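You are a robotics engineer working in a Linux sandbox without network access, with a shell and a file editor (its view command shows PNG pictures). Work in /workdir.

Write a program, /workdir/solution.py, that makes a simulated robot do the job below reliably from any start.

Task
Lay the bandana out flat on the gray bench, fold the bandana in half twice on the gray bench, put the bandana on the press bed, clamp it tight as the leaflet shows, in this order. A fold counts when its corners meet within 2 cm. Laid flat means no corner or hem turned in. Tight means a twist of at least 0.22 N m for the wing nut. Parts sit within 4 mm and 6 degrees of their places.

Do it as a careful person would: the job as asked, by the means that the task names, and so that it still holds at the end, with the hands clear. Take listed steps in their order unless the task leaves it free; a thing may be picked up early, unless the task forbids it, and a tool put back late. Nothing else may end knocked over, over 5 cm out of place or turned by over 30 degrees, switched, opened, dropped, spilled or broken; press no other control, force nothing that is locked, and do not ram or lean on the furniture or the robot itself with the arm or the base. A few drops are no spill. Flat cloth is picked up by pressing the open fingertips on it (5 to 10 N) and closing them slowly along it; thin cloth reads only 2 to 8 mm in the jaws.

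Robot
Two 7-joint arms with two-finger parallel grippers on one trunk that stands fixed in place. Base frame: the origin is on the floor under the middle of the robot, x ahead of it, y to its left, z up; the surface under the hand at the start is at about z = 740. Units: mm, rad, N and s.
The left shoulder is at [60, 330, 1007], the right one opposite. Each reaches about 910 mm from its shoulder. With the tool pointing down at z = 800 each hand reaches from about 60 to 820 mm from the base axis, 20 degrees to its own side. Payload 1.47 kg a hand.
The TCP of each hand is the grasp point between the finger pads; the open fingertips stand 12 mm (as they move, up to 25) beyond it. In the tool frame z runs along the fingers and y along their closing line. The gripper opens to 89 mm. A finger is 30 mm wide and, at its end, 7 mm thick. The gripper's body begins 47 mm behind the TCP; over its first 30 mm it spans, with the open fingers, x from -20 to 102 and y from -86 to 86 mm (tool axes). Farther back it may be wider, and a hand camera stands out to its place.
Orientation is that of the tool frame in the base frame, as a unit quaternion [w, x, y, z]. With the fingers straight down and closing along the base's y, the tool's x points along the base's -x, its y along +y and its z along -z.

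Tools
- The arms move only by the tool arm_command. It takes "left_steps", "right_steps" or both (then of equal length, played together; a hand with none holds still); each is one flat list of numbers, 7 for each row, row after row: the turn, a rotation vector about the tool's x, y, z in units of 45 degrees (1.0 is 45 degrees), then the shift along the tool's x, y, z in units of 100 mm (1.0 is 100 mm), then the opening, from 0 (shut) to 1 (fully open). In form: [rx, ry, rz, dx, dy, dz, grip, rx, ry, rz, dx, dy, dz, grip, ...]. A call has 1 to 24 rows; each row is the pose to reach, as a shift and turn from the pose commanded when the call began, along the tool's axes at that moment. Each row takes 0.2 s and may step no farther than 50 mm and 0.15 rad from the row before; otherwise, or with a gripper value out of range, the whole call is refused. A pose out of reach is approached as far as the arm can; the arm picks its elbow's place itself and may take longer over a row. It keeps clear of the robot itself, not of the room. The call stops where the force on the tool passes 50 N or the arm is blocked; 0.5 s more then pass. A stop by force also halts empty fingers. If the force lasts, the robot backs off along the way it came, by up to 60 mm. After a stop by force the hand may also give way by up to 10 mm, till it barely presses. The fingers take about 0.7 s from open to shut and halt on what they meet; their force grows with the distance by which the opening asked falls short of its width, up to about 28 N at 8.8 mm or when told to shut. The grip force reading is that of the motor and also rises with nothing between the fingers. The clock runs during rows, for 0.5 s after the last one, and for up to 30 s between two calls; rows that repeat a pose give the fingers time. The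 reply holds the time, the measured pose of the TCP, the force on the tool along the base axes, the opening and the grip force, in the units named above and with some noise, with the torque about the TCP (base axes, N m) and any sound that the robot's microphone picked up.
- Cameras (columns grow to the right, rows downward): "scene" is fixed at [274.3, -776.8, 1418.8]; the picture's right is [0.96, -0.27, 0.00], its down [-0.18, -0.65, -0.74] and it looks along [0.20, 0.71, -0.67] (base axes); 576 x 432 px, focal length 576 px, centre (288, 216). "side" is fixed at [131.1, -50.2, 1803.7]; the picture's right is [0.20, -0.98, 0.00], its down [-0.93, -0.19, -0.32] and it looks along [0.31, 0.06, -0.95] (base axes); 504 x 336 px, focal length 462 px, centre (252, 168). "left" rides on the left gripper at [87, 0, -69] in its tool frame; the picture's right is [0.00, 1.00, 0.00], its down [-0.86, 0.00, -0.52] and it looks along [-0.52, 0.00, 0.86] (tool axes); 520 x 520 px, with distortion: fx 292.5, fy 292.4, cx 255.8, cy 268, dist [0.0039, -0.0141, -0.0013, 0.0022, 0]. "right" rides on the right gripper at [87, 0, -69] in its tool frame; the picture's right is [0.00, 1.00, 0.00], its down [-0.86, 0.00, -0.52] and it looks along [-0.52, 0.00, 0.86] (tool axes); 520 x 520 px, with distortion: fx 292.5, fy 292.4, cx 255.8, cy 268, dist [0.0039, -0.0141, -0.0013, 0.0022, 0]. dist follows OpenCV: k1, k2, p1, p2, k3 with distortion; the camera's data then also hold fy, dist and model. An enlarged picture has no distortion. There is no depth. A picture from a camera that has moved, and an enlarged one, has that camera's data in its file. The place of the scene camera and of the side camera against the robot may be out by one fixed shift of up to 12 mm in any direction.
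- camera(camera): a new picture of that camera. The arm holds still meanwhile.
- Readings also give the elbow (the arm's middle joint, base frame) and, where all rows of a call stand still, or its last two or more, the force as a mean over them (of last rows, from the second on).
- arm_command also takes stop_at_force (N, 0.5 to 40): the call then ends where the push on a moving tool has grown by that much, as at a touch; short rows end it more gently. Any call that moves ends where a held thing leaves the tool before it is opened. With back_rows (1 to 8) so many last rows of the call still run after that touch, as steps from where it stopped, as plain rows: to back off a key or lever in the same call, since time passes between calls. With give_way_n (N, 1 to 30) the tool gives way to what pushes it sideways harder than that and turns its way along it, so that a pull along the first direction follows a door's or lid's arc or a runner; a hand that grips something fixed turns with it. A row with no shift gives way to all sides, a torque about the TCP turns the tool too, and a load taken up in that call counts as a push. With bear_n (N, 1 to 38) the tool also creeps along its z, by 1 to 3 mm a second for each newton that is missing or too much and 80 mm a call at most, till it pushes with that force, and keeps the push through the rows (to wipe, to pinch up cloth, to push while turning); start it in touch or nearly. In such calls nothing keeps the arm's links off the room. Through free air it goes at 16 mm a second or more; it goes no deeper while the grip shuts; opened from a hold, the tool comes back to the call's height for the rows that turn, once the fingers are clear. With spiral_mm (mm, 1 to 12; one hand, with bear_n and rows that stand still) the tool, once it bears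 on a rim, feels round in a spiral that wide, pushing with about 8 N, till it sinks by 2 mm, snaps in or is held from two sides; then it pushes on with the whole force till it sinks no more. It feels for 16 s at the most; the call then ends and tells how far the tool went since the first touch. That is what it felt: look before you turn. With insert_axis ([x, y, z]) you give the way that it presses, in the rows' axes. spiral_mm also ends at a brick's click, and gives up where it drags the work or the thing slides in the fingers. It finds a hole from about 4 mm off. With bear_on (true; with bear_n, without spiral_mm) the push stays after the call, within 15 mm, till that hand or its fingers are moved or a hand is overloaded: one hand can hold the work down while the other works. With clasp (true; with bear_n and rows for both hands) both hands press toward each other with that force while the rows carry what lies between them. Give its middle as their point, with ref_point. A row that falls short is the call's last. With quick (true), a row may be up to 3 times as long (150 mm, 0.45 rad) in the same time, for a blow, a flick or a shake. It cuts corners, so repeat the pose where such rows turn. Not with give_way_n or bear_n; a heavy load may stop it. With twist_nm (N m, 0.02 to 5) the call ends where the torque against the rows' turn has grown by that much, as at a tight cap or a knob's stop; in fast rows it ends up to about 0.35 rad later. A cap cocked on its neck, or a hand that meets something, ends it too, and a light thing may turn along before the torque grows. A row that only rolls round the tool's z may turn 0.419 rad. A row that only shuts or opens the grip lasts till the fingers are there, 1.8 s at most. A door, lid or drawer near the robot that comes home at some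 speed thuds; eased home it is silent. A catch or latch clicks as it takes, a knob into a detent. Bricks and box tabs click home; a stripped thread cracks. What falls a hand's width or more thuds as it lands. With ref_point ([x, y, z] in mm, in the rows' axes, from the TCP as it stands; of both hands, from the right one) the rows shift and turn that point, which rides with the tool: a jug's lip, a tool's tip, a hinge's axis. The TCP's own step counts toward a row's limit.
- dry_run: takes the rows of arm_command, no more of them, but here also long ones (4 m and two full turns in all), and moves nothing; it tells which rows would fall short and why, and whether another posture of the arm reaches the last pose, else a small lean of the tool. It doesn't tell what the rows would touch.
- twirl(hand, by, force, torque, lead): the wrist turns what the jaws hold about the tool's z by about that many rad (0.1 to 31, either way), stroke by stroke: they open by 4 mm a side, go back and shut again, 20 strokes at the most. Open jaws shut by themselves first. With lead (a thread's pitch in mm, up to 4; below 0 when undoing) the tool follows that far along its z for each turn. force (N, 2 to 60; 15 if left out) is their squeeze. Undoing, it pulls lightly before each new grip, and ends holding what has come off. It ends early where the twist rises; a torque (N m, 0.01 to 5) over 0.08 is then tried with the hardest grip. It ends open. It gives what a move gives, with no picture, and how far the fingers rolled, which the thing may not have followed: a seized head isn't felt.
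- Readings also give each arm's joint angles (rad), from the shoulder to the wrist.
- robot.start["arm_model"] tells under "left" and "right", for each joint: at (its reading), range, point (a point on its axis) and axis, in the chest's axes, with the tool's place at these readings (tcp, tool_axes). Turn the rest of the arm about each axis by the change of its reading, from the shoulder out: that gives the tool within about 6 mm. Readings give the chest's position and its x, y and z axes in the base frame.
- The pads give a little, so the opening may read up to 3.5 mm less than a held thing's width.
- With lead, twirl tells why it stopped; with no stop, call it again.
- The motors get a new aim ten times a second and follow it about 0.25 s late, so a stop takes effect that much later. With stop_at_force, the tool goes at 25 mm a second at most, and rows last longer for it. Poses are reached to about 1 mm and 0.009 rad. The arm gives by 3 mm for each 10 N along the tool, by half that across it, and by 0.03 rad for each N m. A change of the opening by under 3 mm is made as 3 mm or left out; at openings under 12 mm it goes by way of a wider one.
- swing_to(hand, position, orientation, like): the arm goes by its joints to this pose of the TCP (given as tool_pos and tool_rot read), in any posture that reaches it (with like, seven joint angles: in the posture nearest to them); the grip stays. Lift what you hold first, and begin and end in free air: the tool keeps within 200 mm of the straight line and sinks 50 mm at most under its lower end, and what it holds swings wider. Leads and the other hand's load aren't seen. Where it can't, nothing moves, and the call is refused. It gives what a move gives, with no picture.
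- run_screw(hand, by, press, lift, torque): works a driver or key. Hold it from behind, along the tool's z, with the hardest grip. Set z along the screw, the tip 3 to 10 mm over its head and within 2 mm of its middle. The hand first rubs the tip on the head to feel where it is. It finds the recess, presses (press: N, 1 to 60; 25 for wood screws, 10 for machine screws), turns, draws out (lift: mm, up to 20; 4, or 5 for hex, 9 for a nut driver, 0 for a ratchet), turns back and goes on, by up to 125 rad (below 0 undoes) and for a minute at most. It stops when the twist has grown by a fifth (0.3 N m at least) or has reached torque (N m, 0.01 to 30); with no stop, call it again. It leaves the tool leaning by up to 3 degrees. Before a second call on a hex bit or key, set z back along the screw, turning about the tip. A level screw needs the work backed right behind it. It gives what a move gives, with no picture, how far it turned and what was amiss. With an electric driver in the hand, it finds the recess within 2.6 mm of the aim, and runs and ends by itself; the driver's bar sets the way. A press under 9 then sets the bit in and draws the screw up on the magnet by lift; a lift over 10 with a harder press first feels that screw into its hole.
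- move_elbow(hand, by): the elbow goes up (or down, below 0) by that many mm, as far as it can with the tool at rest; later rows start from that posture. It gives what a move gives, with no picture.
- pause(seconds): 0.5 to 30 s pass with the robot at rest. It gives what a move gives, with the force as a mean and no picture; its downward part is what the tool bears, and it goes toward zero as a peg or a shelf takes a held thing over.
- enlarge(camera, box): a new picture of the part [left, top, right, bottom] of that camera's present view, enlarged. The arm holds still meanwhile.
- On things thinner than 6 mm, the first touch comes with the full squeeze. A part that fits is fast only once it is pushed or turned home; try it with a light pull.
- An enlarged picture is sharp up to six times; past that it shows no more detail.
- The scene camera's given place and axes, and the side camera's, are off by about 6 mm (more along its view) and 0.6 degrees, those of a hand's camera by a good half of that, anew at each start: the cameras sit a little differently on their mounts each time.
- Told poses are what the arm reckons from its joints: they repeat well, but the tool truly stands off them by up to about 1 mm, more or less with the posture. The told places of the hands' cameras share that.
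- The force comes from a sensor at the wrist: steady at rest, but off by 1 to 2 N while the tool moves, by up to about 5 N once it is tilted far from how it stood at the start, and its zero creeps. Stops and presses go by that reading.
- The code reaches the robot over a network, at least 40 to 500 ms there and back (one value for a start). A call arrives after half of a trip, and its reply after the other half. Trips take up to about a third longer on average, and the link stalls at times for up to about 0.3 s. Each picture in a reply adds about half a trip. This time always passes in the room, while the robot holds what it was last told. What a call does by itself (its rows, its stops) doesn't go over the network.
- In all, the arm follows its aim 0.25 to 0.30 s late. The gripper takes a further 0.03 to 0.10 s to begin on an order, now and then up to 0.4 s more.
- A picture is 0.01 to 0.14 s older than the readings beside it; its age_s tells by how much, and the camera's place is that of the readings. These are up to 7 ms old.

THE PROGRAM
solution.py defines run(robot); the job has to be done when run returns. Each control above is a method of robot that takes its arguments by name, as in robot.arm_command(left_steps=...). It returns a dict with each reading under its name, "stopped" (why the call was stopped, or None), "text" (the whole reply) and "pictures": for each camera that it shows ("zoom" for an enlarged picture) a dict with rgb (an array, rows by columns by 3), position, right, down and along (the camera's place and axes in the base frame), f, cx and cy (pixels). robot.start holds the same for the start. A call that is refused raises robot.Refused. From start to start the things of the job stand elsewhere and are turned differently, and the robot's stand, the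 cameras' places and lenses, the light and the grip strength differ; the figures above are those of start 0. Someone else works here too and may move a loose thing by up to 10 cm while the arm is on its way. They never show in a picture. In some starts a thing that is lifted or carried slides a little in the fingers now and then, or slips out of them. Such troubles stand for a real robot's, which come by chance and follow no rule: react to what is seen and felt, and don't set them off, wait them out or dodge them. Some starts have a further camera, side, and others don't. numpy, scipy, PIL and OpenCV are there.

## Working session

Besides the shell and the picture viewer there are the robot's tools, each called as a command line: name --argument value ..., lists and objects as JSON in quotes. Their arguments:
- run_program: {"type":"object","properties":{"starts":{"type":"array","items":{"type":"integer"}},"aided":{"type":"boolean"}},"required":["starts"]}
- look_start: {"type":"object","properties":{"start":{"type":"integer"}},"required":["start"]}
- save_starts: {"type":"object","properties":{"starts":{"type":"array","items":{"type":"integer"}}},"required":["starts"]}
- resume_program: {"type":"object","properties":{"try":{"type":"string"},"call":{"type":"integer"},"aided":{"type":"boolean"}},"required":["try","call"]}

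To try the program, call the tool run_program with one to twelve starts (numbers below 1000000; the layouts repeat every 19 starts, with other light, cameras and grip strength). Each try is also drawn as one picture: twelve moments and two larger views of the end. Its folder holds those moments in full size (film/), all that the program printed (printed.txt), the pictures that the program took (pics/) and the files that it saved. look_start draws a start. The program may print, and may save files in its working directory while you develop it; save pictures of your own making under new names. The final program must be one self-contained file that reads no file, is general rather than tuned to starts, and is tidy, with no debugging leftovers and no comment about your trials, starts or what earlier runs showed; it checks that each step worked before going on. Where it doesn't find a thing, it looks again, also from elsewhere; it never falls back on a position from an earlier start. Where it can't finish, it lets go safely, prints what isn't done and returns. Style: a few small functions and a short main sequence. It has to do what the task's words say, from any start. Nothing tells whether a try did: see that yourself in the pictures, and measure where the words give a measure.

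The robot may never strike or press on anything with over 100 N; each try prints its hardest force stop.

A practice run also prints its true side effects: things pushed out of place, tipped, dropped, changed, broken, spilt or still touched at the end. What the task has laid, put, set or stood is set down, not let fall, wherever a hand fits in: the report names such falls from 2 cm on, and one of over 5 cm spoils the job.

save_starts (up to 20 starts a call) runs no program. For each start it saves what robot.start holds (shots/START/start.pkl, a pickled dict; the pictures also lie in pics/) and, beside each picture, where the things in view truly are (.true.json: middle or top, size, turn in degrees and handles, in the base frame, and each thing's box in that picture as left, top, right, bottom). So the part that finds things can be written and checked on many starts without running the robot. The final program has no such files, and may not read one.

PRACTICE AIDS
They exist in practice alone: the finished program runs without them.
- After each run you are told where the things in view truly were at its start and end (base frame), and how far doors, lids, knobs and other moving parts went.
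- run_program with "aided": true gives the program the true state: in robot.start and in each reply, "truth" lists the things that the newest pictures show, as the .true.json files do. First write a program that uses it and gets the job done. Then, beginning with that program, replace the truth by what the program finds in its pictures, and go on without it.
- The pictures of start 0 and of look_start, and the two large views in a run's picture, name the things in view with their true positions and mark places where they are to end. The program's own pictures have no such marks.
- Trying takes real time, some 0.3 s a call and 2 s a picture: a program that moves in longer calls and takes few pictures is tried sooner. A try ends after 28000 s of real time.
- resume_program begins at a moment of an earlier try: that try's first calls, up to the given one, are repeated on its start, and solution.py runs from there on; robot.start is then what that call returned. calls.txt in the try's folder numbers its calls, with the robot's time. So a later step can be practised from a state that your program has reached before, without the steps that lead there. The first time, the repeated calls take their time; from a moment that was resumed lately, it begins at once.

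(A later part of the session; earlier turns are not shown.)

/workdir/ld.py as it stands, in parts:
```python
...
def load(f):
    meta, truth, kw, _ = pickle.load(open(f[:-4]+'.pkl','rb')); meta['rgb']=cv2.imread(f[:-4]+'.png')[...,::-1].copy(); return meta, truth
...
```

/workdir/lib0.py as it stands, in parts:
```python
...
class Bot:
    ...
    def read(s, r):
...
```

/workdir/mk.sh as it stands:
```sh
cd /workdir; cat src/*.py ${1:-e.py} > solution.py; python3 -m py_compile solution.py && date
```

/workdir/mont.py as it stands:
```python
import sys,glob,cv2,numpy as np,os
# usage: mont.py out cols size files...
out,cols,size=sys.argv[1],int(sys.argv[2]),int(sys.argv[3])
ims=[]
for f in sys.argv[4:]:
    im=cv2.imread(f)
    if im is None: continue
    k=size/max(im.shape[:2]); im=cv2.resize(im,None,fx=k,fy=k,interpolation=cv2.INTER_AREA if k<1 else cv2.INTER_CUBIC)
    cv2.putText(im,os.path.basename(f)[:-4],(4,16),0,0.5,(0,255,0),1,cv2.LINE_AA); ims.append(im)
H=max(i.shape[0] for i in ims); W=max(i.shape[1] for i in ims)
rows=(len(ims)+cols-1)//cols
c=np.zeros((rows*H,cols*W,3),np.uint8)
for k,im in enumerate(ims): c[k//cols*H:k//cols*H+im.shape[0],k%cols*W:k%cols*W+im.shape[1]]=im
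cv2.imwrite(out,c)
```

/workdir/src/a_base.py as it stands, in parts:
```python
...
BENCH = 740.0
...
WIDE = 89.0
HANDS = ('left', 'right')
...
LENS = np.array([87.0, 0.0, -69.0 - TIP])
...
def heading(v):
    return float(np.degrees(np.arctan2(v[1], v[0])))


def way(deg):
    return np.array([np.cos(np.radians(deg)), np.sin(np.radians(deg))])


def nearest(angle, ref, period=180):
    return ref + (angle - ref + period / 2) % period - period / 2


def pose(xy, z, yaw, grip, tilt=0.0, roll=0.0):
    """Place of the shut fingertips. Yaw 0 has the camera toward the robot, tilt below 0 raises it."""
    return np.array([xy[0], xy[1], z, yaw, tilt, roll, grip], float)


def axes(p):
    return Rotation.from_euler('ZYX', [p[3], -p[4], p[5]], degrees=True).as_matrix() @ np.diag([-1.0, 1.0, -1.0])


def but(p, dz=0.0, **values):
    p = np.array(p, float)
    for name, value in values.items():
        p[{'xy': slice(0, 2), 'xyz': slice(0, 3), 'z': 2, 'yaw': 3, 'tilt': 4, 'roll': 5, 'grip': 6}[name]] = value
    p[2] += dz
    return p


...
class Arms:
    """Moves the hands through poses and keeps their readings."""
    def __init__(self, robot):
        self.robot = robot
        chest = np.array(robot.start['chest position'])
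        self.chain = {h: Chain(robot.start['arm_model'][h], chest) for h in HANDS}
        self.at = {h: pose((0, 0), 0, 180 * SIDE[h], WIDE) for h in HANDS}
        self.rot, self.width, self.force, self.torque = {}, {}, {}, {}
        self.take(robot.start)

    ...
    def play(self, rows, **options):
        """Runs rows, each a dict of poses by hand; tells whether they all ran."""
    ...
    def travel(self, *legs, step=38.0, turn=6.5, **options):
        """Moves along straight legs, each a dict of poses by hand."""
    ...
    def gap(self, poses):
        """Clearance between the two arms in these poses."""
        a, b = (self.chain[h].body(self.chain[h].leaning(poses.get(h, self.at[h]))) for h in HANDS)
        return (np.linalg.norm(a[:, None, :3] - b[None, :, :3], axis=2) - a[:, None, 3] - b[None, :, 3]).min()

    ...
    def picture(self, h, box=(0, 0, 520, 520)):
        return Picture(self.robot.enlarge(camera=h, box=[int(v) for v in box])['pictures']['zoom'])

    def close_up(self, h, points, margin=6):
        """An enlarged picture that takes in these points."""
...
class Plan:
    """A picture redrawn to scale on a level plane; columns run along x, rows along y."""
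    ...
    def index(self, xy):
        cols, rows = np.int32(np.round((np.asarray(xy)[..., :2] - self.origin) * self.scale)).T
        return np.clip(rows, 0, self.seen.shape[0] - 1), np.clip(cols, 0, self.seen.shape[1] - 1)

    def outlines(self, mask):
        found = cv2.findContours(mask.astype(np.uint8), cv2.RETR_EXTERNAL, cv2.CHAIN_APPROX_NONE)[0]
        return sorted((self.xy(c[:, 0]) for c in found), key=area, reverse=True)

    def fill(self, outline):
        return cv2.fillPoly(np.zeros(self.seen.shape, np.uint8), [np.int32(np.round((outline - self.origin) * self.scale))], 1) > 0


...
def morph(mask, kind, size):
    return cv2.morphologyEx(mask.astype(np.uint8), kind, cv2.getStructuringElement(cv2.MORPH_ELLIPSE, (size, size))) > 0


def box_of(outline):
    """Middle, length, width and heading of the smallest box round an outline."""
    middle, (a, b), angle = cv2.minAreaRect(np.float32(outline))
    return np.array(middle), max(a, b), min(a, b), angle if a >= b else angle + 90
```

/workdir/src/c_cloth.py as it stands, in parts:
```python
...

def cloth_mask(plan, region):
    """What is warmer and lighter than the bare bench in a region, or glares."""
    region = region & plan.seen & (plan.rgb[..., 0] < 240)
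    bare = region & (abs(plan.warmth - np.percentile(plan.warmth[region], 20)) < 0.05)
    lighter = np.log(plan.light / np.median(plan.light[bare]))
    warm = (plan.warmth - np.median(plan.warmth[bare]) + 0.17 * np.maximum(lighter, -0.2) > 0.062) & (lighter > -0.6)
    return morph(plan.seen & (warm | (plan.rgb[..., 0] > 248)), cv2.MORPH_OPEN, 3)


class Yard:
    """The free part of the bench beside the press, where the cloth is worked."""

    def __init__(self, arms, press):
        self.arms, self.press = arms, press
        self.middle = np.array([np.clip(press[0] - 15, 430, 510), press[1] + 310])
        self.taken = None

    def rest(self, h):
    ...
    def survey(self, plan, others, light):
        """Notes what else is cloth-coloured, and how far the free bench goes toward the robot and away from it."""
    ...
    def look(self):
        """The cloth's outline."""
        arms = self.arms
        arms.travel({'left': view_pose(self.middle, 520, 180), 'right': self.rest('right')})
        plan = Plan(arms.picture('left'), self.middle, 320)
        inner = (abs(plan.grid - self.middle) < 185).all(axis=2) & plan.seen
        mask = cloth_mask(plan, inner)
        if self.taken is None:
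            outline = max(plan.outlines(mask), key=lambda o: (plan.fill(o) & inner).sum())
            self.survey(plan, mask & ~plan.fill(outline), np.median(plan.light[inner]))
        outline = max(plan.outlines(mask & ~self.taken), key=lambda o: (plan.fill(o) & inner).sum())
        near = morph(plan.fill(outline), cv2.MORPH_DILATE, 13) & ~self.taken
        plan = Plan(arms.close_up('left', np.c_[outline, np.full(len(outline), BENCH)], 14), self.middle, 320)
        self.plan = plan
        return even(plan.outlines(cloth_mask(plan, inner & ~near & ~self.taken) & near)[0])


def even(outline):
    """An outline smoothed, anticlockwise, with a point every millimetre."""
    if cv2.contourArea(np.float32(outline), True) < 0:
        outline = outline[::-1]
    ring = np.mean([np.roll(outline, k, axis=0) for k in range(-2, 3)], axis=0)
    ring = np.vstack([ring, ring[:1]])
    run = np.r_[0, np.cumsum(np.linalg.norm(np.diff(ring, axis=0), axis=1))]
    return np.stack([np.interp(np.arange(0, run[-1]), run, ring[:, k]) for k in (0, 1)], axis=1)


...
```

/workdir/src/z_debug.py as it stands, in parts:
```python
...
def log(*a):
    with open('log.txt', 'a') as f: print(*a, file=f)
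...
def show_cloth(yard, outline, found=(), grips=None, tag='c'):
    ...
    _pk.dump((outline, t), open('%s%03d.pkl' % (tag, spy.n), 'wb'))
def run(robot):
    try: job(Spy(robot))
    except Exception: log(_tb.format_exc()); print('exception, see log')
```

View /workdir/start0/pics/000_side.png

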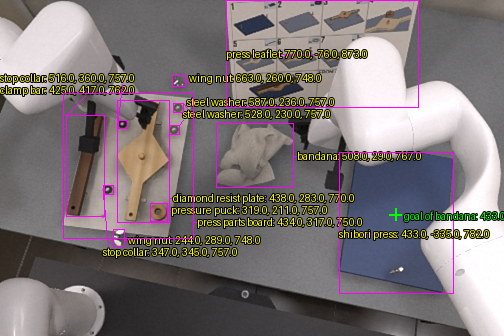

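```bash
cd /workdir && cat tr.py && python3 -c "
import json,glob
t=json.load(open(glob.glob('shots/0/pics/*side.true.json')[0]))
print(json.dumps(t)[:5000])
"; ls runs | tail -12; ls runs/011_start5; tail -30 runs/011_start5/log.txt | cut -c1-260; tail -12 runs/011_start2/log.txt | cut -c1-260; tail -22 runs/011_start11/log.txt | cut -c1-260
```

```text
import json,glob
def truth(i):
    d={}
    for f in glob.glob(f'shots/{i}/pics/*.true.json'):
        for t in json.load(open(f))['things']:
            k=(t['name'],tuple(t.get('centre',t.get('top'))))
            d[k]=t
    return list(d.values())
if __name__=='__main__':
  for i in range(19):
    print('---',i)
    for t in sorted(truth(i),key=lambda t:t['name']):
        if t['name']=='bandana': print('  bandana',t['centre'],t['top_z'],t['lies_open'])
        elif t['name'] in('steel washer','stop collar','pressure puck','wing nut'): print('  ',t['name'][-6:],[int(x) for x in t['centre']],t['yaw'] if t['name']=='wing nut' else '',t['tilt'] or '',end=';')
        else: print('  ',t['name'],[int(x) for x in t.get('centre',t.get('top'))],[int(x) for x in t['size']],int(t['yaw']),end=';')
    print()
{"time_s": 0.0, "things": [{"name": "bandana", "centre": [508.0, 29.0, 767.0], "corners": [[457.0, -38.0, 747.0], [565.0, -64.0, 741.0], [570.0, 66.0, 784.0], [420.0, 99.0, 741.0]], "top_z": 814.0, "own_corners": [[420.0, 99.0, 741.0], [506.0, 31.0, 741.0], [565.0, -64.0, 741.0], [513.0, 75.0, 779.0]], "lies_open": 0.17, "box": [216, 123, 293, 187]}, {"name": "gray bench", "top": [618.0, -10.0, 740.0], "size": [1370.0, 810.0], "yaw": -90.0}, {"name": "press bed", "top": [433.0, -335.0, 756.0], "size": [220.0, 230.0], "yaw": -90.0}, {"name": "diamond resist plate", "centre": [438.0, 283.0, 770.0], "size": [128.0, 306.0, 28.0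], "yaw": -85.0, "tilt": 0, "foot_top_z": [756.0, 783.0], "box": [117, 100, 169, 222]}, {"name": "pressure puck", "centre": [319.0, 211.0, 757.0], "size": [38.0, 38.0, 18.0], "yaw": -85.0, "tilt": 0, "foot_top_z": [748.0, 766.0], "box": [150, 203, 167, 221]}, {"name": "clamp bar", "centre": [425.0, 417.0, 762.0], "size": [28.0, 312.0, 16.0], "yaw": -85.0, "tilt": 0, "foot_top_z": [754.0, 770.0], "box": [66, 115, 104, 216]}, {"name": "stop collar", "centre": [347.0, 345.0, 757.0], "size": [22.0, 22.0, 6.0], "yaw": -85.0, "tilt": 0, "foot_top_z": [754.0, 760.0], "box": [103, 185, 113, 194]}, {"name": "steel washer", "centre": [528.0, 230.0, 757.0], "size": [24.0, 24.0, 2.0], "yaw": -85.0, "tilt": 0, "foot_top_z": [756.0, 758.0], "box": [169, 125, 179, 134]}, {"name": "stop collar", "centre": [516.0, 360.0, 757.0], "size": [22.0, 22.0, 6.0], "yaw": -85.0, "tilt": 0, "foot_top_z": [754.0, 760.0], "box": [118, 120, 127, 128]}, {"name": "steel washer", "centre": [587.0, 236.0, 757.0], "size": [24.0, 24.0, 2.0], "yaw": -85.0, "tilt": 0, "foot_top_z": [756.0, 758.0], "box": [173, 103, 183, 112]}, {"name": "wing nut", "centre": [244.0, 289.0, 748.0], "size": [39.0, 16.0, 21.0], "yaw": 0.0, "tilt": 90, "foot_top_z": [735.0, 760.0], "box": [113, 229, 124, 246]}, {"name": "wing nut", "centre": [663.0, 260.0, 748.0], "size": [39.0, 16.0, 21.0], "yaw": 60.0, "tilt": 90, "foot_top_z": [740.0, 756.0], "box": [172, 75, 185, 86]}, {"name": "press parts board", "centre": [434.0, 317.0, 750.0], "size": [250.0, 360.0, 20.0], "yaw": -85.0, "tilt": 0, "foot_top_z": [740.0, 760.0], "box": [63, 93, 193, 238]}, {"name": "shibori press", "centre": [433.0, -335.0, 782.0], "size": [230.0, 320.0, 85.0], "yaw": -90.0, "tilt": 0, "foot_top_z": [740.0, 825.0], "box": [339, 152, 453, 293]}, {"name": "press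 leaflet", "centre": [770.0, -76.0, 873.0], "size": [420.0, 193.0, 265.0], "yaw": -75.0, "tilt": 0, "foot_top_z": [740.0, 1005.0], "box": [226, 0, 418, 107]}]}
010_start11
010_start2
010_start7
010_start9
011_start0
011_start1
011_start11
011_start13
011_start16
011_start2
011_start5
011_start7
c007.pkl
c007.png
c017.pkl
c017.png
c030.pkl
c030.png
c046.pkl
c046.png
c059.pkl
c059.png
c068.pkl
c068.png
c077.pkl
c077.png
calls.txt
film
film.png
log.txt
p004.pkl
p004.png
p006.pkl
p006.png
p007.pkl
p007.png
p016.pkl
p016.png
p017.pkl
p017.png
p029.pkl
p029.png
p030.pkl
p030.png
p045.pkl
p045.png
p046.pkl
p046.png
p058.pkl
p058.png
p059.pkl
p059.png
p064.pkl
p064.png
p067.pkl
p067.png
p068.pkl
p068.png
p073.pkl
p073.png
p076.pkl
p076.png
p077.pkl
p077.png
pics
printed.txt
solution.py
55 arm_c 160.4 839s {'bear_n': 3} l[292.0, 282.3, 770.4] F[-0.1, 0.0, -0.3] T-0.01 w49.7 q[ 1.7 -0.5] r[271.4, -20.6, 767.1] F[0.1, -0.1, 0.2] T0.0 w49.7 q[0.3 2.6] 
56 arm_c 162.8 845s  l[273.1, 271.6, 896.5] F[0.2, 0.0, 0.0] T-0.01 w49.7 q[ 2.3 -0.6] r[271.5, -20.8, 896.8] F[0.0, -0.2, -0.1] T0.01 w49.7 q[0.3 2.5] 
57 arm_c 166.8 851s  l[361.8, 125.2, 1173.0] F[0.4, 0.3, -0.1] T-0.02 w88.3 q[2.8 0.9] r[390.1, -184.2, 984.2] F[-0.1, -0.1, -0.2] T0.01 w88.3 q[0. 2.] 
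58 pic l [[593, 293, 741], [574, -23, 741], [264, -37, 743], [264, 293, 741]] 0.96 751.0
59 pic l [[593, 293, 741], [574, -23, 741], [264, -37, 743], [264, 293, 741]] 0.96 751.0
box 333 324 area 0.969 miss 18
60 arm_c 171.9 861s  l[289.2, 129.0, 782.3] F[-0.2, 0.0, 0.1] T-0.02 w48.1 q[2.5 0.9] r[565.9, 127.2, 784.4] F[0.0, 0.0, 0.4] T0.0 w48.3 q[0.2 0.8] 
61 arm_c 173.5 865s {'stop_at_force': 8} l[289.5, 126.9, 766.7] F[0.9, -0.1, 0.7] T-0.01 w48.1 q[2.4 0.8] r[567.9, 126.1, 765.1] F[0.3, 0.1, 0.2] T0.0 w48.3 q[0.2 0.8] 
62 arm_c 177.3 882s {'bear_n': 6} l[290.0, 126.6, 766.0] F[-1.6, -0.2, 8.3] T-0.01 w1.9 q[2.4 0.8] r[569.6, 126.8, 765.6] F[0.3, -0.2, 5.2] T0.01 w1.9 q[0.2 0.8] 
PINCH 0 [(48, 1.9), (48, 1.9)]
63 arm_c 181.7 911s  l[289.9, 267.8, 930.7] F[0.1, 0.1, 0.0] T-0.01 w1.9 q[2.7 0.9] r[566.2, 265.0, 927.0] F[-0.2, 0.0, 0.3] T-0.02 w1.9 q[0.4 0.8] 
held [1.9, 1.9]
64 pic r [[597, 287, 759], [583, 273, 764], [264, 265, 759], [265, 280, 759]] 0.12 923.0
65 arm_c 187.7 958s  l[289.1, 25.8, 896.0] F[0.1, -0.2, -0.2] T-0.01 w24.0 q[2.5 1.1] r[571.9, 24.3, 895.3] F[0.6, 0.0, 0.0] T0.01 w24.0 q[0.3 0.7] 
66 arm_c 191.4 966s  l[362.3, 125.7, 1172.6] F[0.0, -0.2, -0.3] T-0.01 w88.8 q[2.7 1. ] r[390.7, -183.7, 985.1] F[0.2, 0.1, 0.1] T0.0 w88.8 q[0.2 1.9] 
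67 pic l [[597, 203, 754], [583, 191, 749], [260, 202, 741], [263, 206, 741]] 0.52 754.0
68 pic l [[597, 203, 754], [583, 191, 749], [260, 202, 741], [263, 206, 741]] 0.52 754.0
box 337 168 area 0.506 miss 6
69 arm_c 197.7 980s  l[430.6, 186.0, 783.6] F[0.1, -0.4, -0.1] T-0.01 w47.5 q[2.4 1.8] r[430.8, 59.0, 782.7] F[0.1, -0.2, 0.0] T0.0 w48.3 q[0.3 2.6] 
70 arm_c 199.3 989s {'stop_at_force': 8} l[430.5, 184.8, 765.9] F[0.3, -0.1, 0.2] T-0.01 w47.5 q[2.5 1.7] r[430.9, 60.3, 766.2] F[0.0, -0.1, -0.1] T0.0 w48.3 q[0.3 2.6] 
71 arm_c 207.7 1068s {'bear_n': 6} l[431.6, 184.7, 766.6] F[-1.2, 0.6, 7.4] T0.0 w1.9 q[2.5 1.7] r[431.2, 61.2, 766.1] F[0.0, 1.0, 4.7] T0.0 w4.1 q[0.3 2.6] 
PINCH 0 [(48, 1.9), (48, 4.1)]
72 arm_c 213.1 1137s  l[285.8, 188.8, 929.9] F[0.2, -0.1, -0.2] T-0.01 w1.9 q[2.5 2.2] r[287.9, 64.0, 930.2] F[0.4, 0.0, -0.1] T0.01 w4.1 q[0.4 2.4] 
held [1.9, 4.1]
73 pic r [[303, 209, 756], [305, 136, 752], [302, 145, 742], [262, 205, 760]] 0.1 922.0
74 arm_c 219.9 1207s  l[530.8, 188.7, 894.9] F[0.2, 0.0, -0.1] T-0.02 w24.0 q[2.1 1.7] r[529.8, 63.1, 894.3] F[0.3, 0.0, 0.2] T0.0 w24.0 q[0.2 2.4] 
75 arm_c 223.9 1215s  l[361.0, 125.7, 1173.9] F[0.2, -0.2, 0.1] T-0.01 w88.8 q[2.6 1. ] r[390.4, -184.1, 984.5] F[0.2, -0.2, -0.1] T0.01 w88.8 q[0.1 1.9] 
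76 pic l [[384, 211, 741], [374, 127, 745], [344, 131, 742], [352, 199, 741]] 0.26 773.0
77 pic l [[384, 211, 741], [374, 127, 745], [344, 131, 742], [352, 199, 741]] 0.26 773.0
box 183 180 area 0.257 miss 25
  File "solution.py", line 650, in run
    try: job(Spy(robot))
         ~~~^^^^^^^^^^^^
  File "solution.py", line 657, in job
    outline = lay_flat(yard)
  File "solution.py", line 559, in lay_flat
    outline = yard.look()
  File "solution.py", line 349, in look
    return even(plan.outlines(cloth_mask(plan, inner & ~near & ~self.taken) & near)[0])
                ~~~~~~~~~~~~~~~~~~~~~~~~~~~~~~~~~~~~~~~~~~~~~~~~~~~~~~~~~~~~~~~~~~~^^^
IndexError: list index out of range

box 337 175 area 0.503 miss 16
122 arm_c 327.4 1710s  r[497.4, -42.9, 898.6] F[0.5, -0.9, 0.0] T0.0 w56.2 q[-1.8  2.6] right hand out of reach, approached as far as the arm can: row 8 (row 8: the arm would meet the other arm; short by 37.0 mm and 0.0 rad)
Traceback (most recent call last):
  File "solution.py", line 650, in run
    try: job(Spy(robot))
         ~~~^^^^^^^^^^^^
  File "solution.py", line 661, in job
    fold(yard, outline, 90, single=press[0] > 460)
    ~~~~^^^^^^^^^^^^^^^^^^^^^^^^^^^^^^^^^^^^^^^^^^
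  File "solution.py", line 593, in fold
    if not pinch(arms, grips, middle):
           ~~~~~^^^^^^^^^^^^^^^^^^^^^
  File "solution.py", line 412, in pinch
    arms.travel({h: but(p, z=BENCH + 110) for h, p in goals.items()}, {h: but(p, z=BENCH + 18) for h, p in goals.items()})
    ~~~~~~~~~~~^^^^^^^^^^^^^^^^^^^^^^^^^^^^^^^^^^^^^^^^^^^^^^^^^^^^^^^^^^^^^^^^^^^^^^^^^^^^^^^^^^^^^^^^^^^^^^^^^^^^^^^^^^^
  File "solution.py", line 181, in travel
    return self.play([{h: self.chain[h].leaning(p) for h, p in row.items()} for row in rows], **options)
           ~~~~~~~~~^^^^^^^^^^^^^^^^^^^^^^^^^^^^^^^^^^^^^^^^^^^^^^^^^^^^^^^^^^^^^^^^^^^^^^^^^^^^^^^^^^^^
  File "solution.py", line 170, in play
    raise Trouble('a hand fell short of its goal')
<run_path>.Trouble: a hand fell short of its goal
```

```bash
cd /workdir && ls runs/011_start2/p0*.png | tail -3; ls runs/011_start13/p0*.png | tr '\n' ' '; python3 mont.py v/a.png 4 400 $(ls runs/011_start2/p0*.png | tail -2) runs/011_start13/p054.png runs/011_start13/p055.png runs/011_start5/p068.png runs/011_start1/p066.png runs/011_start16/p102.png runs/011_start0/p107.png; cat off1.py | head -40; tail -5 runs/011_start5/calls.txt | cut -c1-200
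```

```text
runs/011_start2/p044.png
runs/011_start2/p056.png
runs/011_start2/p057.png
runs/011_start13/p004.png runs/011_start13/p006.png runs/011_start13/p007.png runs/011_start13/p017.png runs/011_start13/p018.png runs/011_start13/p030.png runs/011_start13/p031.png runs/011_start13/p042.png runs/011_start13/p043.png runs/011_start13/p054.png runs/011_start13/p055.png runs/011_start13/p066.png runs/011_start13/p067.png runs/011_start13/p079.png runs/011_start13/p080.png runs/011_start13/p093.png runs/011_start13/p094.png # offline: replay outlines through the pair choice and motion code
import sys, glob, pickle, re, os
exec(open('solution.py').read())
from fake import Fake; from ld import *
def log(*a):
    if a[0] in ('free',): print(*a)
def show_cloth(*a): pass
holding=lambda arms,hands:list(hands)
def setup(d):
    i=int(re.search(r'start(\d+)',d)[1]); arms=Arms(Fake(i%19))
    for h in HANDS: arms.swing(h, pose((420, 300 * SIDE[h]), 1050, 180 * SIDE[h], WIDE))
    yard=Yard(arms,press_of(d)); fs=sorted(glob.glob(d+'/p0??.png'))[1:3]; it=iter(fs)
    arms.picture=lambda *a: Picture(load(next(it,fs[0]))[0]); yard.look(); return arms,yard
if __name__=='__main__':
 for d in sorted(glob.glob('runs/010_start*')):
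  arms,yard=setup(d)
  for f in sorted(glob.glob(d+'/c*.pkl'))[1:]:
    outline,t=pickle.load(open(f,'rb')); arms.travel({'left': view_pose(yard.middle, 520, 180), 'right': yard.rest('right')})
    cs=corners_of(outline); pairs=pairs_of(outline,cs,[np.zeros(2)])
    tc=np.array(t[0]['own_corners'])[:,:2]
    idc=lambda c:(lambda d:int(d.argmin()) if d.min()<25 else '-')(np.linalg.norm(tc-c.xy,axis=1))
    gs=[pair_grips(yard,*p[1:]) for p in pairs[:3]]
    print(f[9:],[(round(float(s),2),idc(a),idc(b),int(bool(g))) for (s,h,a,b),g in zip(pairs[:3],gs)])
    g=next(filter(None,gs),None)
    if g: spread(yard,g,outline.mean(0))
    if area(outline)>0.85*330**2:
        fold(yard,outline,0); o=outline.copy(); o[:,1]=(o[:,1]-yard.middle[1])/2+yard.middle[1]; fold(yard,o,90); fold(yard,o,90,True)
73 213.3 s enlarge
74 219.9 s arm_command
75 223.9 s arm_command
76 224.1 s enlarge
77 224.5 s enlarge
```

View /workdir/v/a.png

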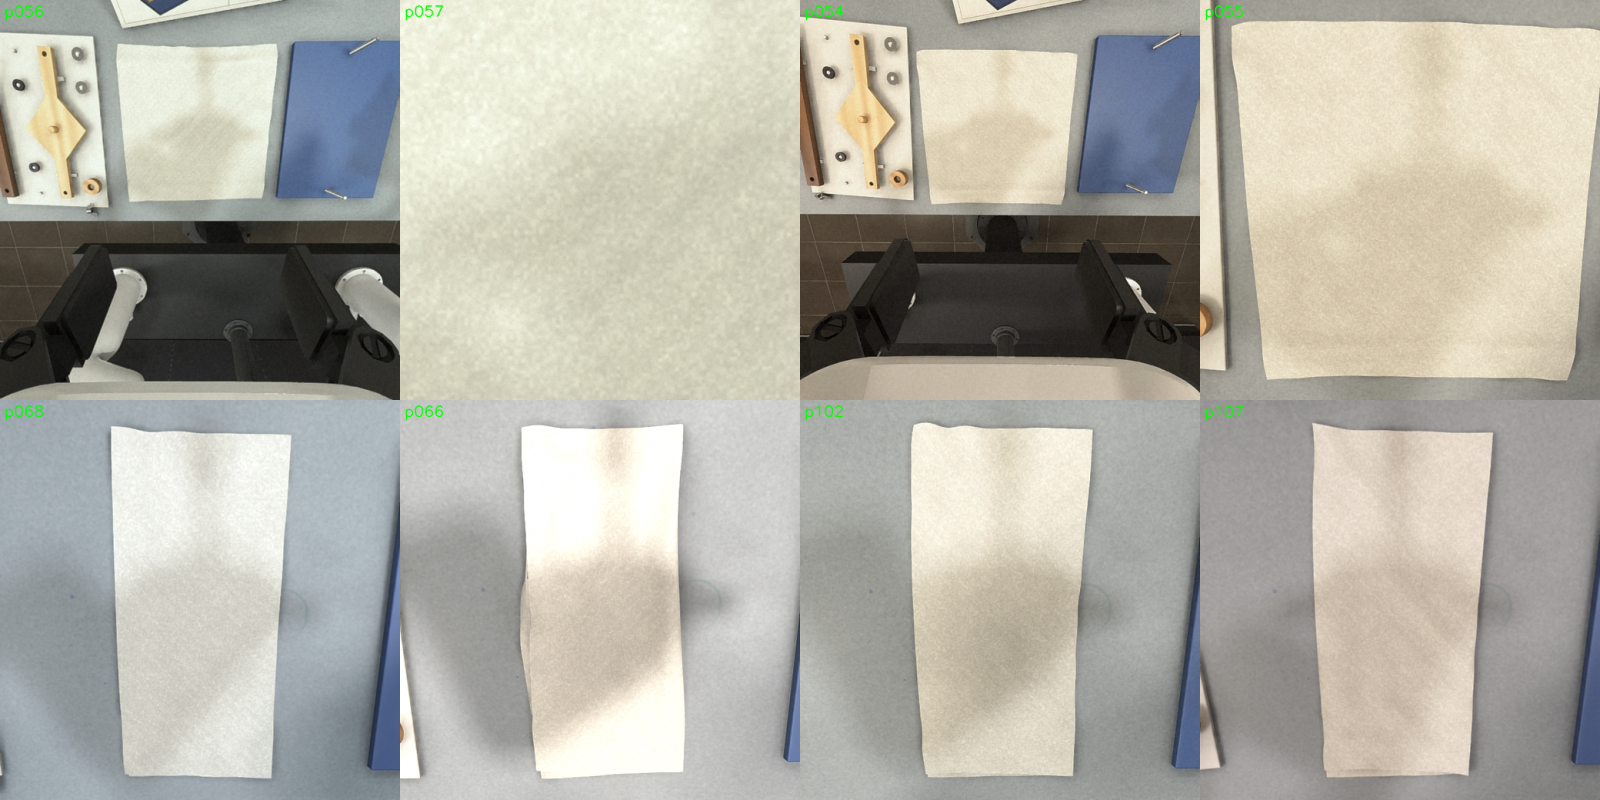

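```bash
cd /workdir && python3 - <<'E'
import re,pickle
s=open('src/c_cloth.py').read()
old=s[s.index('def cloth_mask'):s.index('class Yard')]
new='''def cloth_mask(plan, region, bench):
    """What is warmer and lighter than the bare bench in a region, or glares."""
    bare = region & plan.seen & (plan.rgb[..., 0] < 240) & (abs(plan.warmth - bench) < 0.05)
    lighter = np.log(plan.light / np.median(plan.light[bare]))
    warm = (plan.warmth - np.median(plan.warmth[bare]) + 0.17 * np.maximum(lighter, -0.2) > 0.062) & (lighter > -0.6)
    return morph(plan.seen & (warm | (plan.rgb[..., 0] > 248)), cv2.MORPH_OPEN, 3)


'''
s=s.replace(old,new)
old=s[s.index("        inner = (abs(plan.grid - self.middle) < 185)"):s.index("def even")]
new='''        inner = (abs(plan.grid - self.middle) < 185).all(axis=2) & plan.seen
        if self.taken is None:
            self.bench = np.percentile(plan.warmth[inner & (plan.rgb[..., 0] < 240)], 20)
            mask = cloth_mask(plan, inner, self.bench)
            outline = max(plan.outlines(mask), key=lambda o: (plan.fill(o) & inner).sum())
            self.survey(plan, mask & ~plan.fill(outline), np.median(plan.light[inner]))
        free = ~self.taken & (plan.grid[..., 0] > self.edge + 5) & (abs(plan.grid - self.middle) < [260, 200]).all(axis=2)
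        outline = max(plan.outlines(cloth_mask(plan, free, self.bench) & ~self.taken), key=lambda o: (plan.fill(o) & inner).sum())
        near = morph(plan.fill(outline), cv2.MORPH_DILATE, 13) & ~self.taken
        plan = Plan(arms.close_up('left', np.c_[outline, np.full(len(outline), BENCH)], 14), self.middle, 320)
        self.plan = plan
        return even(plan.outlines(cloth_mask(plan, free & ~near, self.bench) & near)[0])


'''
s=s.replace(old,new)
open('src/c_cloth.py','w').write(s)
st=pickle.load(open('shots/0/start.pkl','rb'))
import numpy as np
def plain(o):
    if isinstance(o,dict): return {k:plain(v) for k,v in o.items()}
    if isinstance(o,(list,tuple,np.ndarray)): return [plain(v) for v in o]
    return o.item() if hasattr(o,'item') else o
d=open('src/z_debug.py').read()
d=d.replace("def run(robot):\n","MODEL = %r\ndef run(robot):\n    if 'arm_model' not in robot.start: robot.start['arm_model'] = MODEL\n"%plain(st['arm_model']))
open('src/z_debug.py','w').write(d)
E
cp e.py e_full.py
grep -h "^press" runs/011_start{0,1,5,16}/log.txt; for s in 0 1 5 16; do grep -B4 -m1 -E "box 3.. 1" runs/011_start$s/log.txt | cut -c1-150; done
cat > e.py <<'E'
def resumed(robot):
    arms = Arms(robot)
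    p = arms.at['left']; cam = p[:3] + axes(p) @ LENS
    press = np.array([cam[0] + 15, cam[1] - 310])
    yard = Yard(arms, press); log('press', press)
    return arms, yard
def job(robot):
    arms, yard = resumed(robot)
    outline = yard.look()
    middle, length, width, angle = box_of(outline); along = way(nearest(angle, 0)); out = np.array([-along[1], along[0]])
    key = int(round(robot.start['clock'])); log('key', key)
    V = {'y0': dict(d='y', o=44, off=-14, f=6, roll=0), 'y4': dict(d='y', o=44, off=-14, f=6, roll=4), 'y60': dict(d='y', o=60, off=-22, f=6, roll=2),
         'xe': dict(d='x', o=48, off=-3, f=6, roll=0), 'x15': dict(d='x', o=48, off=-16, f=15, roll=0), 'x25': dict(d='x', o=48, off=-16, f=28, roll=0),
         'x80': dict(d='x', o=80, off=-10, f=8, roll=0)}
    sets = [['xe', 'y0', 'x15'], ['x25', 'y4', 'x80'], ['y60', 'x80', 'xe'], ['x15', 'x25', 'y0']]
    names = sets[0 if key < 195 and key > 188 else 1 if key < 230 else 2 if key < 290 else 3]
    for name, s in zip(names, (-105, 105, 0)):
        v = V[name]
        at = middle + s * along
        near = outline[abs((outline - at) @ along) < 12]
        hem = at + out * ((near - at) @ out).max()
        yaw = nearest(heading(along), -180) if v['d'] == 'y' else nearest(heading(out), -270)
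        g = pose(hem + v['off'] * out, BENCH, yaw, v['o'], 0, v['roll'])
        view = pose(hem + 135 * out + 30 * along, BENCH + 70, 270, WIDE, 8)
        arms.travel({'left': but(view, dz=150, xy=view[:2] + 60 * out)})
        arms.travel({'right': but(g, z=BENCH + 110)}, {'right': but(g, z=BENCH + 18)})
        arms.travel({'right': but(g, z=BENCH + 1)}, stop_at_force=8)
        arms.play([{'right': but(arms.at['right'], grip=g[6] * k)} for k in np.linspace(1, 0, 7)], bear_n=v['f'])
        log('RESULT', name, s, arms.width['right'])
        low = arms.at['right'].copy()
        arms.travel({'right': but(low, dz=45, roll=0), 'left': view})
        log('gap', arms.gap({}), 'lifted', arms.width['right'])
        arms.close_up('left', [np.r_[hem + k * 70 * along, BENCH + z] for k in (-1, 1) for z in (0, 50)])
        arms.travel({'right': but(low, dz=2, roll=0), 'left': but(view, dz=150, xy=view[:2] + 60 * out)})
        arms.play([{'right': but(arms.at['right'], grip=50 * k)} for k in np.linspace(0, 1, 7)], bear_n=3)
        arms.travel({'right': but(arms.at['right'], dz=110)})
    outline = yard.look(); show_cloth(yard, outline)
E
./mk.sh; grep -h -E "^(66|64|100|105) " runs/011_start{5,1,16,0}/calls.txt | head -20
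```

```text
press [ 430.5 -330.5] 0.0
press [ 440. -233.] 0.0
press [ 433. -184.] 0.0
press [ 433.5 -234. ] 0.0
26 arm_c 76.8 426s  l[272.2, 77.9, 896.1] F[0.3, 0.0, 0.4] T0.0 w49.6 q[ 0.4 -0.9] r[272.5, -118.2, 895.2] F[-0.1, -0.1, -0.1] T0.0 w50.0 q[0.4 2.1] 
27 arm_c 81.7 432s  l[362.0, -20.5, 1172.1] F[0.0, 0.1, 0.2] T0.01 w88.8 q[0.8 0.8] r[390.0, -330.6, 985.4] F[0.4, 0.2, 0.0] T-0.01 w88.8 q[-0.1  1.6]
28 pic l [[273, -49, 748], [319, -9, 741], [381, 186, 742], [268, 95, 741]] 0.37 780.0
29 pic l [[273, -49, 748], [319, -9, 741], [381, 186, 742], [268, 95, 741]] 0.37 780.0
box 333 165 area 0.354 miss 65
14 arm_c 32.5 113s  l[562.3, -48.6, 895.2] F[0.2, 0.2, -0.4] T0.0 w30.4 q[ 0.3 -0. ] 
15 arm_c 35.4 116s  l[360.3, 76.0, 1173.4] F[0.8, -0.3, -0.2] T0.01 w88.9 q[0.4 0.6] r[390.8, -232.7, 984.7] F[0.1, 0.5, -0.2] T-0.01 w88.9 q[0.4 1.7]
16 pic l [[275, 137, 741], [382, 143, 741], [570, -66, 741], [495, 55, 741]] 0.31 793.0
17 pic l [[275, 137, 741], [382, 143, 741], [570, -66, 741], [495, 55, 741]] 0.31 793.0
box 361 135 area 0.310 miss 74
14 arm_c 40.0 172s  l[565.1, 0.3, 893.9] F[0.3, -0.2, 0.1] T0.0 w30.0 q[ 0.3 -0.1] 
15 arm_c 43.6 178s  l[361.4, 125.4, 1173.7] F[0.0, 0.0, -0.3] T0.0 w88.8 q[0.3 0.5] r[390.2, -184.1, 984.9] F[0.1, 0.1, 0.0] T0.0 w88.8 q[0.5 1.8] 
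16 pic l [[309, 169, 741], [408, 191, 741], [491, 66, 741], [461, 18, 741]] 0.33 791.0
17 pic l [[309, 169, 741], [408, 191, 741], [491, 66, 741], [461, 18, 741]] 0.33 791.0
box 334 158 area 0.325 miss 76
15 arm_c 39.1 146s  l[565.4, -48.7, 895.3] F[0.0, 0.1, 0.3] T0.01 w29.5 q[ 0.4 -0. ] 
16 arm_c 42.0 152s  l[360.9, 75.1, 1173.8] F[-0.2, 0.6, 0.3] T-0.02 w88.7 q[0.4 0.6] r[389.7, -233.8, 984.8] F[-0.1, -0.2, 0.0] T0.0 w88.7 q[0.4 1.7] 
17 pic l [[411, 170, 745], [425, 54, 741], [541, -33, 763], [466, 90, 782]] 0.24 787.0
18 pic l [[411, 170, 745], [425, 54, 741], [541, -33, 763], [466, 90, 782]] 0.24 787.0
box 315 121 area 0.235 miss 59
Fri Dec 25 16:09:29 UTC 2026
64 182.0 s enlarge
66 191.4 s arm_command
64 182.5 s arm_command
66 182.8 s enlarge
64 190.4 s arm_command
66 194.6 s enlarge
100 307.8 s arm_command
105 318.9 s arm_command
64 201.2 s arm_command
66 206.3 s arm_command
100 297.3 s arm_command
105 316.1 s arm_command
```

```bash
cd /workdir && sed -i 's/2 if key < 290 else 3/2 if key < 312 else 3/' e.py && ./mk.sh
```

```text
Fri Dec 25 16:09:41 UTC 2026
```

resume_program --try "011_start5" --call 66 --aided true

```text
start 5: the program ran to its end; ended at 276 s after 33 calls; force stops 0; side effects: none; picture: runs/012_start5/film.png
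truly, at the start (base frame, mm): bandana middle [513.0, 151.0, 763.0], its own corners [[399.0, 208.0, 751.0], [509.0, 167.0, 741.0], [604.0, 75.0, 741.0], [489.0, 162.0, 788.0]], 19% lying open; gray bench top [618.0, 140.0, 740.0], turned -90.0 degrees; press bed top [433.0, -185.0, 756.0], turned -90.0 degrees; diamond resist plate middle [439.0, 441.0, 770.0], turned -88.0 degrees; pressure puck middle [316.0, 377.0, 757.0], turned -88.0 degrees; clamp bar middle [434.0, 576.0, 762.0], turned -88.0 degrees; stop collar middle [351.0, 508.0, 757.0], turned -88.0 degrees; steel washer middle [526.0, 384.0, 757.0], turned -88.0 degrees; stop collar middle [521.0, 514.0, 757.0], turned -88.0 degrees; steel washer middle [586.0, 386.0, 757.0], turned -88.0 degrees; wing nut middle [245.0, 367.0, 748.0], turned 103.0 degrees; wing nut middle [635.0, 418.0, 750.0], turned -99.0 degrees; press parts board middle [437.0, 476.0, 750.0], turned -88.0 degrees; shibori press middle [433.0, -185.0, 782.0], turned -90.0 degrees; press leaflet middle [768.0, 194.0, 873.0], turned -86.0 degrees
truly, at the end (base frame, mm): bandana middle [422.0, 155.0, 743.0], its own corners [[562.0, 250.0, 741.0], [570.0, 240.0, 748.0], [283.0, 229.0, 741.0], [275.0, 231.0, 741.0]], 47% lying open; gray bench top [618.0, 140.0, 740.0], turned -90.0 degrees; press bed top [433.0, -185.0, 756.0], turned -90.0 degrees; diamond resist plate middle [439.0, 441.0, 770.0], turned -88.0 degrees; pressure puck middle [316.0, 377.0, 757.0], turned -88.0 degrees; clamp bar middle [434.0, 576.0, 762.0], turned -88.0 degrees; stop collar middle [351.0, 508.0, 757.0], turned -88.0 degrees; steel washer middle [526.0, 384.0, 757.0], turned -88.0 degrees; stop collar middle [521.0, 514.0, 757.0], turned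 -88.0 degrees; steel washer middle [586.0, 386.0, 757.0], turned -88.0 degrees; wing nut middle [245.0, 367.0, 748.0], turned 103.0 degrees; wing nut middle [635.0, 418.0, 750.0], turned -99.0 degrees; shibori press middle [433.0, -185.0, 782.0], turned -90.0 degrees
```

resume_program --try "011_start1" --call 64 --aided true

```text
start 1: the program ran to its end; ended at 252 s after 33 calls; force stops 0; side effects: none; picture: runs/013_start1/film.png
truly, at the start (base frame, mm): bandana middle [399.0, 95.0, 760.0], its own corners [[308.0, 144.0, 742.0], [394.0, 98.0, 741.0], [501.0, 36.0, 741.0], [353.0, 109.0, 770.0]], 18% lying open; gray bench top [618.0, 90.0, 740.0], turned -90.0 degrees; press bed top [433.0, -235.0, 756.0], turned -90.0 degrees; diamond resist plate middle [433.0, 380.0, 770.0], turned -90.0 degrees; pressure puck middle [308.0, 320.0, 757.0], turned -90.0 degrees; clamp bar middle [433.0, 515.0, 762.0], turned -90.0 degrees; stop collar middle [348.0, 450.0, 757.0], turned -90.0 degrees; steel washer middle [518.0, 320.0, 757.0], turned -90.0 degrees; stop collar middle [518.0, 450.0, 757.0], turned -90.0 degrees; steel washer middle [578.0, 320.0, 757.0], turned -90.0 degrees; wing nut middle [255.0, 393.0, 756.0], turned 98.0 degrees; wing nut middle [672.0, 339.0, 748.0], turned 33.0 degrees; press parts board middle [433.0, 415.0, 750.0], turned -90.0 degrees; shibori press middle [433.0, -235.0, 782.0], turned -90.0 degrees; press leaflet middle [747.0, 51.0, 873.0], turned -89.0 degrees
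truly, at the end (base frame, mm): bandana middle [429.0, 109.0, 746.0], its own corners [[314.0, 201.0, 746.0], [557.0, 194.0, 741.0], [551.0, 148.0, 741.0], [291.0, 195.0, 751.0]], 44% lying open; gray bench top [618.0, 90.0, 740.0], turned -90.0 degrees; press bed top [433.0, -235.0, 756.0], turned -90.0 degrees; diamond resist plate middle [433.0, 380.0, 770.0], turned -90.0 degrees; pressure puck middle [308.0, 320.0, 757.0], turned -90.0 degrees; clamp bar middle [433.0, 515.0, 762.0], turned -90.0 degrees; stop collar middle [348.0, 450.0, 757.0], turned -90.0 degrees; steel washer middle [518.0, 320.0, 757.0], turned -90.0 degrees; stop collar middle [518.0, 450.0, 757.0], turned -90.0 degrees; steel washer middle [578.0, 320.0, 757.0], turned -90.0 degrees; wing nut middle [255.0, 393.0, 756.0], turned 98.0 degrees; wing nut middle [672.0, 339.0, 748.0], turned 33.0 degrees; shibori press middle [433.0, -235.0, 782.0], turned -90.0 degrees
```

```bash
cd /workdir; ls runs | tail -3
```

```text
011_start7
012_start5
013_start1
```

```bash
cd /workdir; grep -hE "RESULT|gap|bear_n': (6|8|15|28)" runs/012*/log.txt runs/013*/log.txt | cut -c1-150; python3 mont.py v/a.png 4 400 $(ls runs/012*/p0*.png | sed -n '3,5p;7p') $(ls runs/013*/p0*.png | sed -n '3,5p;7p'); ls runs/012*/p*.png
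```

```text
7 arm_c 207.1 39s {'bear_n': 6} r[327.2, 204.0, 766.2] F[0.9, 0.4, 5.3] T0.01 w2.4 q[0.5 2.9] 
RESULT xe -105 2.4
gap 45.70499779334463 lifted 2.4
16 arm_c 232.8 142s {'bear_n': 6} r[536.3, 191.6, 766.3] F[0.3, -0.9, 6.3] T0.02 w1.9 q[0.6 1. ] 
RESULT y0 105 1.9
gap 60.112183797023675 lifted 1.9
25 arm_c 263.0 251s {'bear_n': 15} r[432.3, 194.7, 765.9] F[-0.9, -0.6, 16.1] T-0.02 w2.4 q[0.3 2.7] 
RESULT x15 0 2.4
gap 57.92487156875552 lifted 1.9
7 arm_c 197.0 39s {'bear_n': 28} r[326.5, 151.3, 766.2] F[0.0, -0.3, 28.0] T0.01 w2.0 q[0.5 2.9] 
RESULT x25 -105 2.0
gap 58.520056835832094 lifted 2.0
16 arm_c 216.6 130s {'bear_n': 6} r[530.7, 143.7, 767.3] F[0.3, 0.2, 5.8] T0.01 w10.5 q[0.6 1. ] 
RESULT y4 105 10.5
gap 56.48117106137346 lifted 8.2
25 arm_c 235.1 207s {'bear_n': 8} r[424.8, 158.1, 768.0] F[-1.5, -0.6, 9.2] T-0.03 w9.4 q[0.4 2.7] 
RESULT x80 0 9.4
gap 55.14585292838183 lifted 8.6
runs/012_start5/p002.png
runs/012_start5/p003.png
runs/012_start5/p009.png
runs/012_start5/p018.png
runs/012_start5/p027.png
runs/012_start5/p032.png
runs/012_start5/p033.png
```

View /workdir/v/a.png

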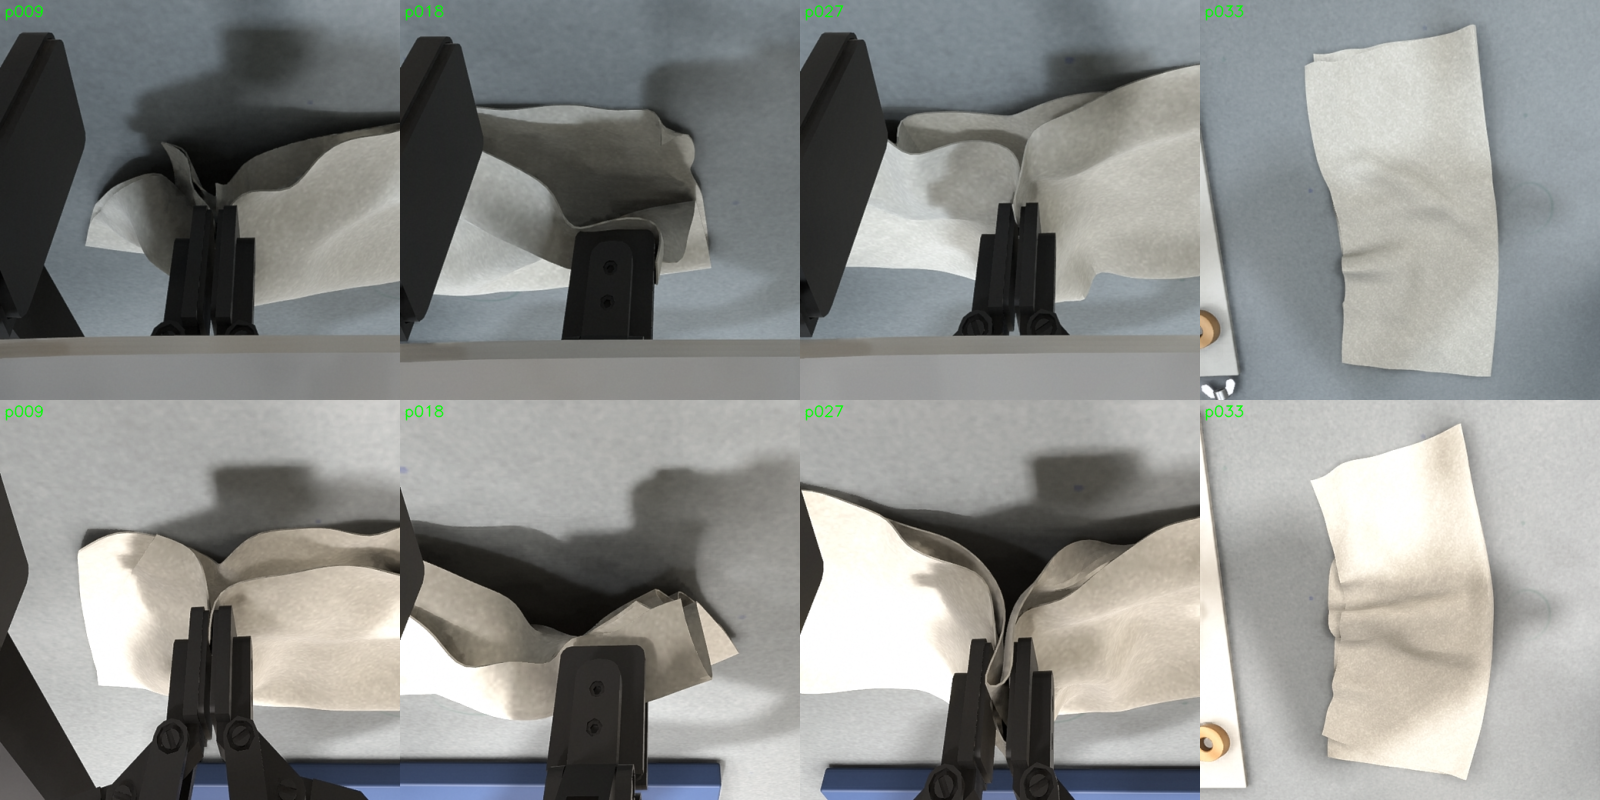

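```bash
cd /workdir
python3 - <<'E'
s=open('e.py').read()
res=s[:s.index('def job')]
open('src/z_debug.py','a').write(res)
open('e.py','w').write('''def job(robot):
    arms, yard = resumed(robot)
    outline = yard.look()
    middle, length, width, angle = box_of(outline); along = way(nearest(angle, 0)); out = np.array([-along[1], along[0]])
    key = int(round(robot.start['clock'])); log('key', key)
    trials = [(60, 10, 16, 4), (48, 10, 16, 4), (60, 12, 10, 8)] if key > 188 else [(48, 10, 16, 4), (60, 12, 10, 8), (60, 10, 16, 0)]
    for (o, lap, shove, tilt), s in zip(trials, (0, -100, 100)):
        at = middle + s * along
        side = (outline[abs((outline - at) @ along) < 35] - at) @ out
        g = {'left': pose(at + out * (np.median(side[side > 0]) + 15 - lap), BENCH, nearest(heading(out), 270), o),
             'right': pose(at + out * (np.median(side[side < 0]) + 5), BENCH, nearest(heading(out), -270), o)}
        arms.travel({h: but(p, z=BENCH + 110) for h, p in g.items()}, {h: but(p, z=BENCH + 18) for h, p in g.items()})
        arms.travel({h: but(p, z=BENCH + 1) for h, p in g.items()}, stop_at_force=8)
        a = {h: but(g[h], z=arms.at[h][2]) for h in HANDS}
        rows = [{**a, 'left': but(a['left'], xy=a['left'][:2] - k * shove * out, tilt=tilt * max(0, 2 * k - 1))} for k in (0, 0, 0.33, 0.67, 1, 1)]
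        rows += [{h: but(p, grip=o * k) for h, p in rows[-1].items()} for k in np.linspace(1, 0, 7)]
        arms.play(rows, bear_n=6)
        log('RESULT', (o, lap, shove, tilt), s, arms.width)
        low = {h: arms.at[h].copy() for h in HANDS}
        arms.travel({h: but(p, dz=35) for h, p in low.items()})
        log('lifted', arms.width)
        for h in HANDS: arms.picture(h, (156, 150, 356, 350))
        if s == 100: break
        arms.travel({h: but(p, dz=2, tilt=0) for h, p in low.items()})
        arms.play([{h: but(arms.at[h], grip=(o + 4) * k) for h in HANDS} for k in np.linspace(0, 1, 7)], bear_n=3)
        arms.travel({h: but(arms.at[h], dz=60) for h in HANDS})
''')
E
./mk.sh
```

```text
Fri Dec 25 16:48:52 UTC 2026
```

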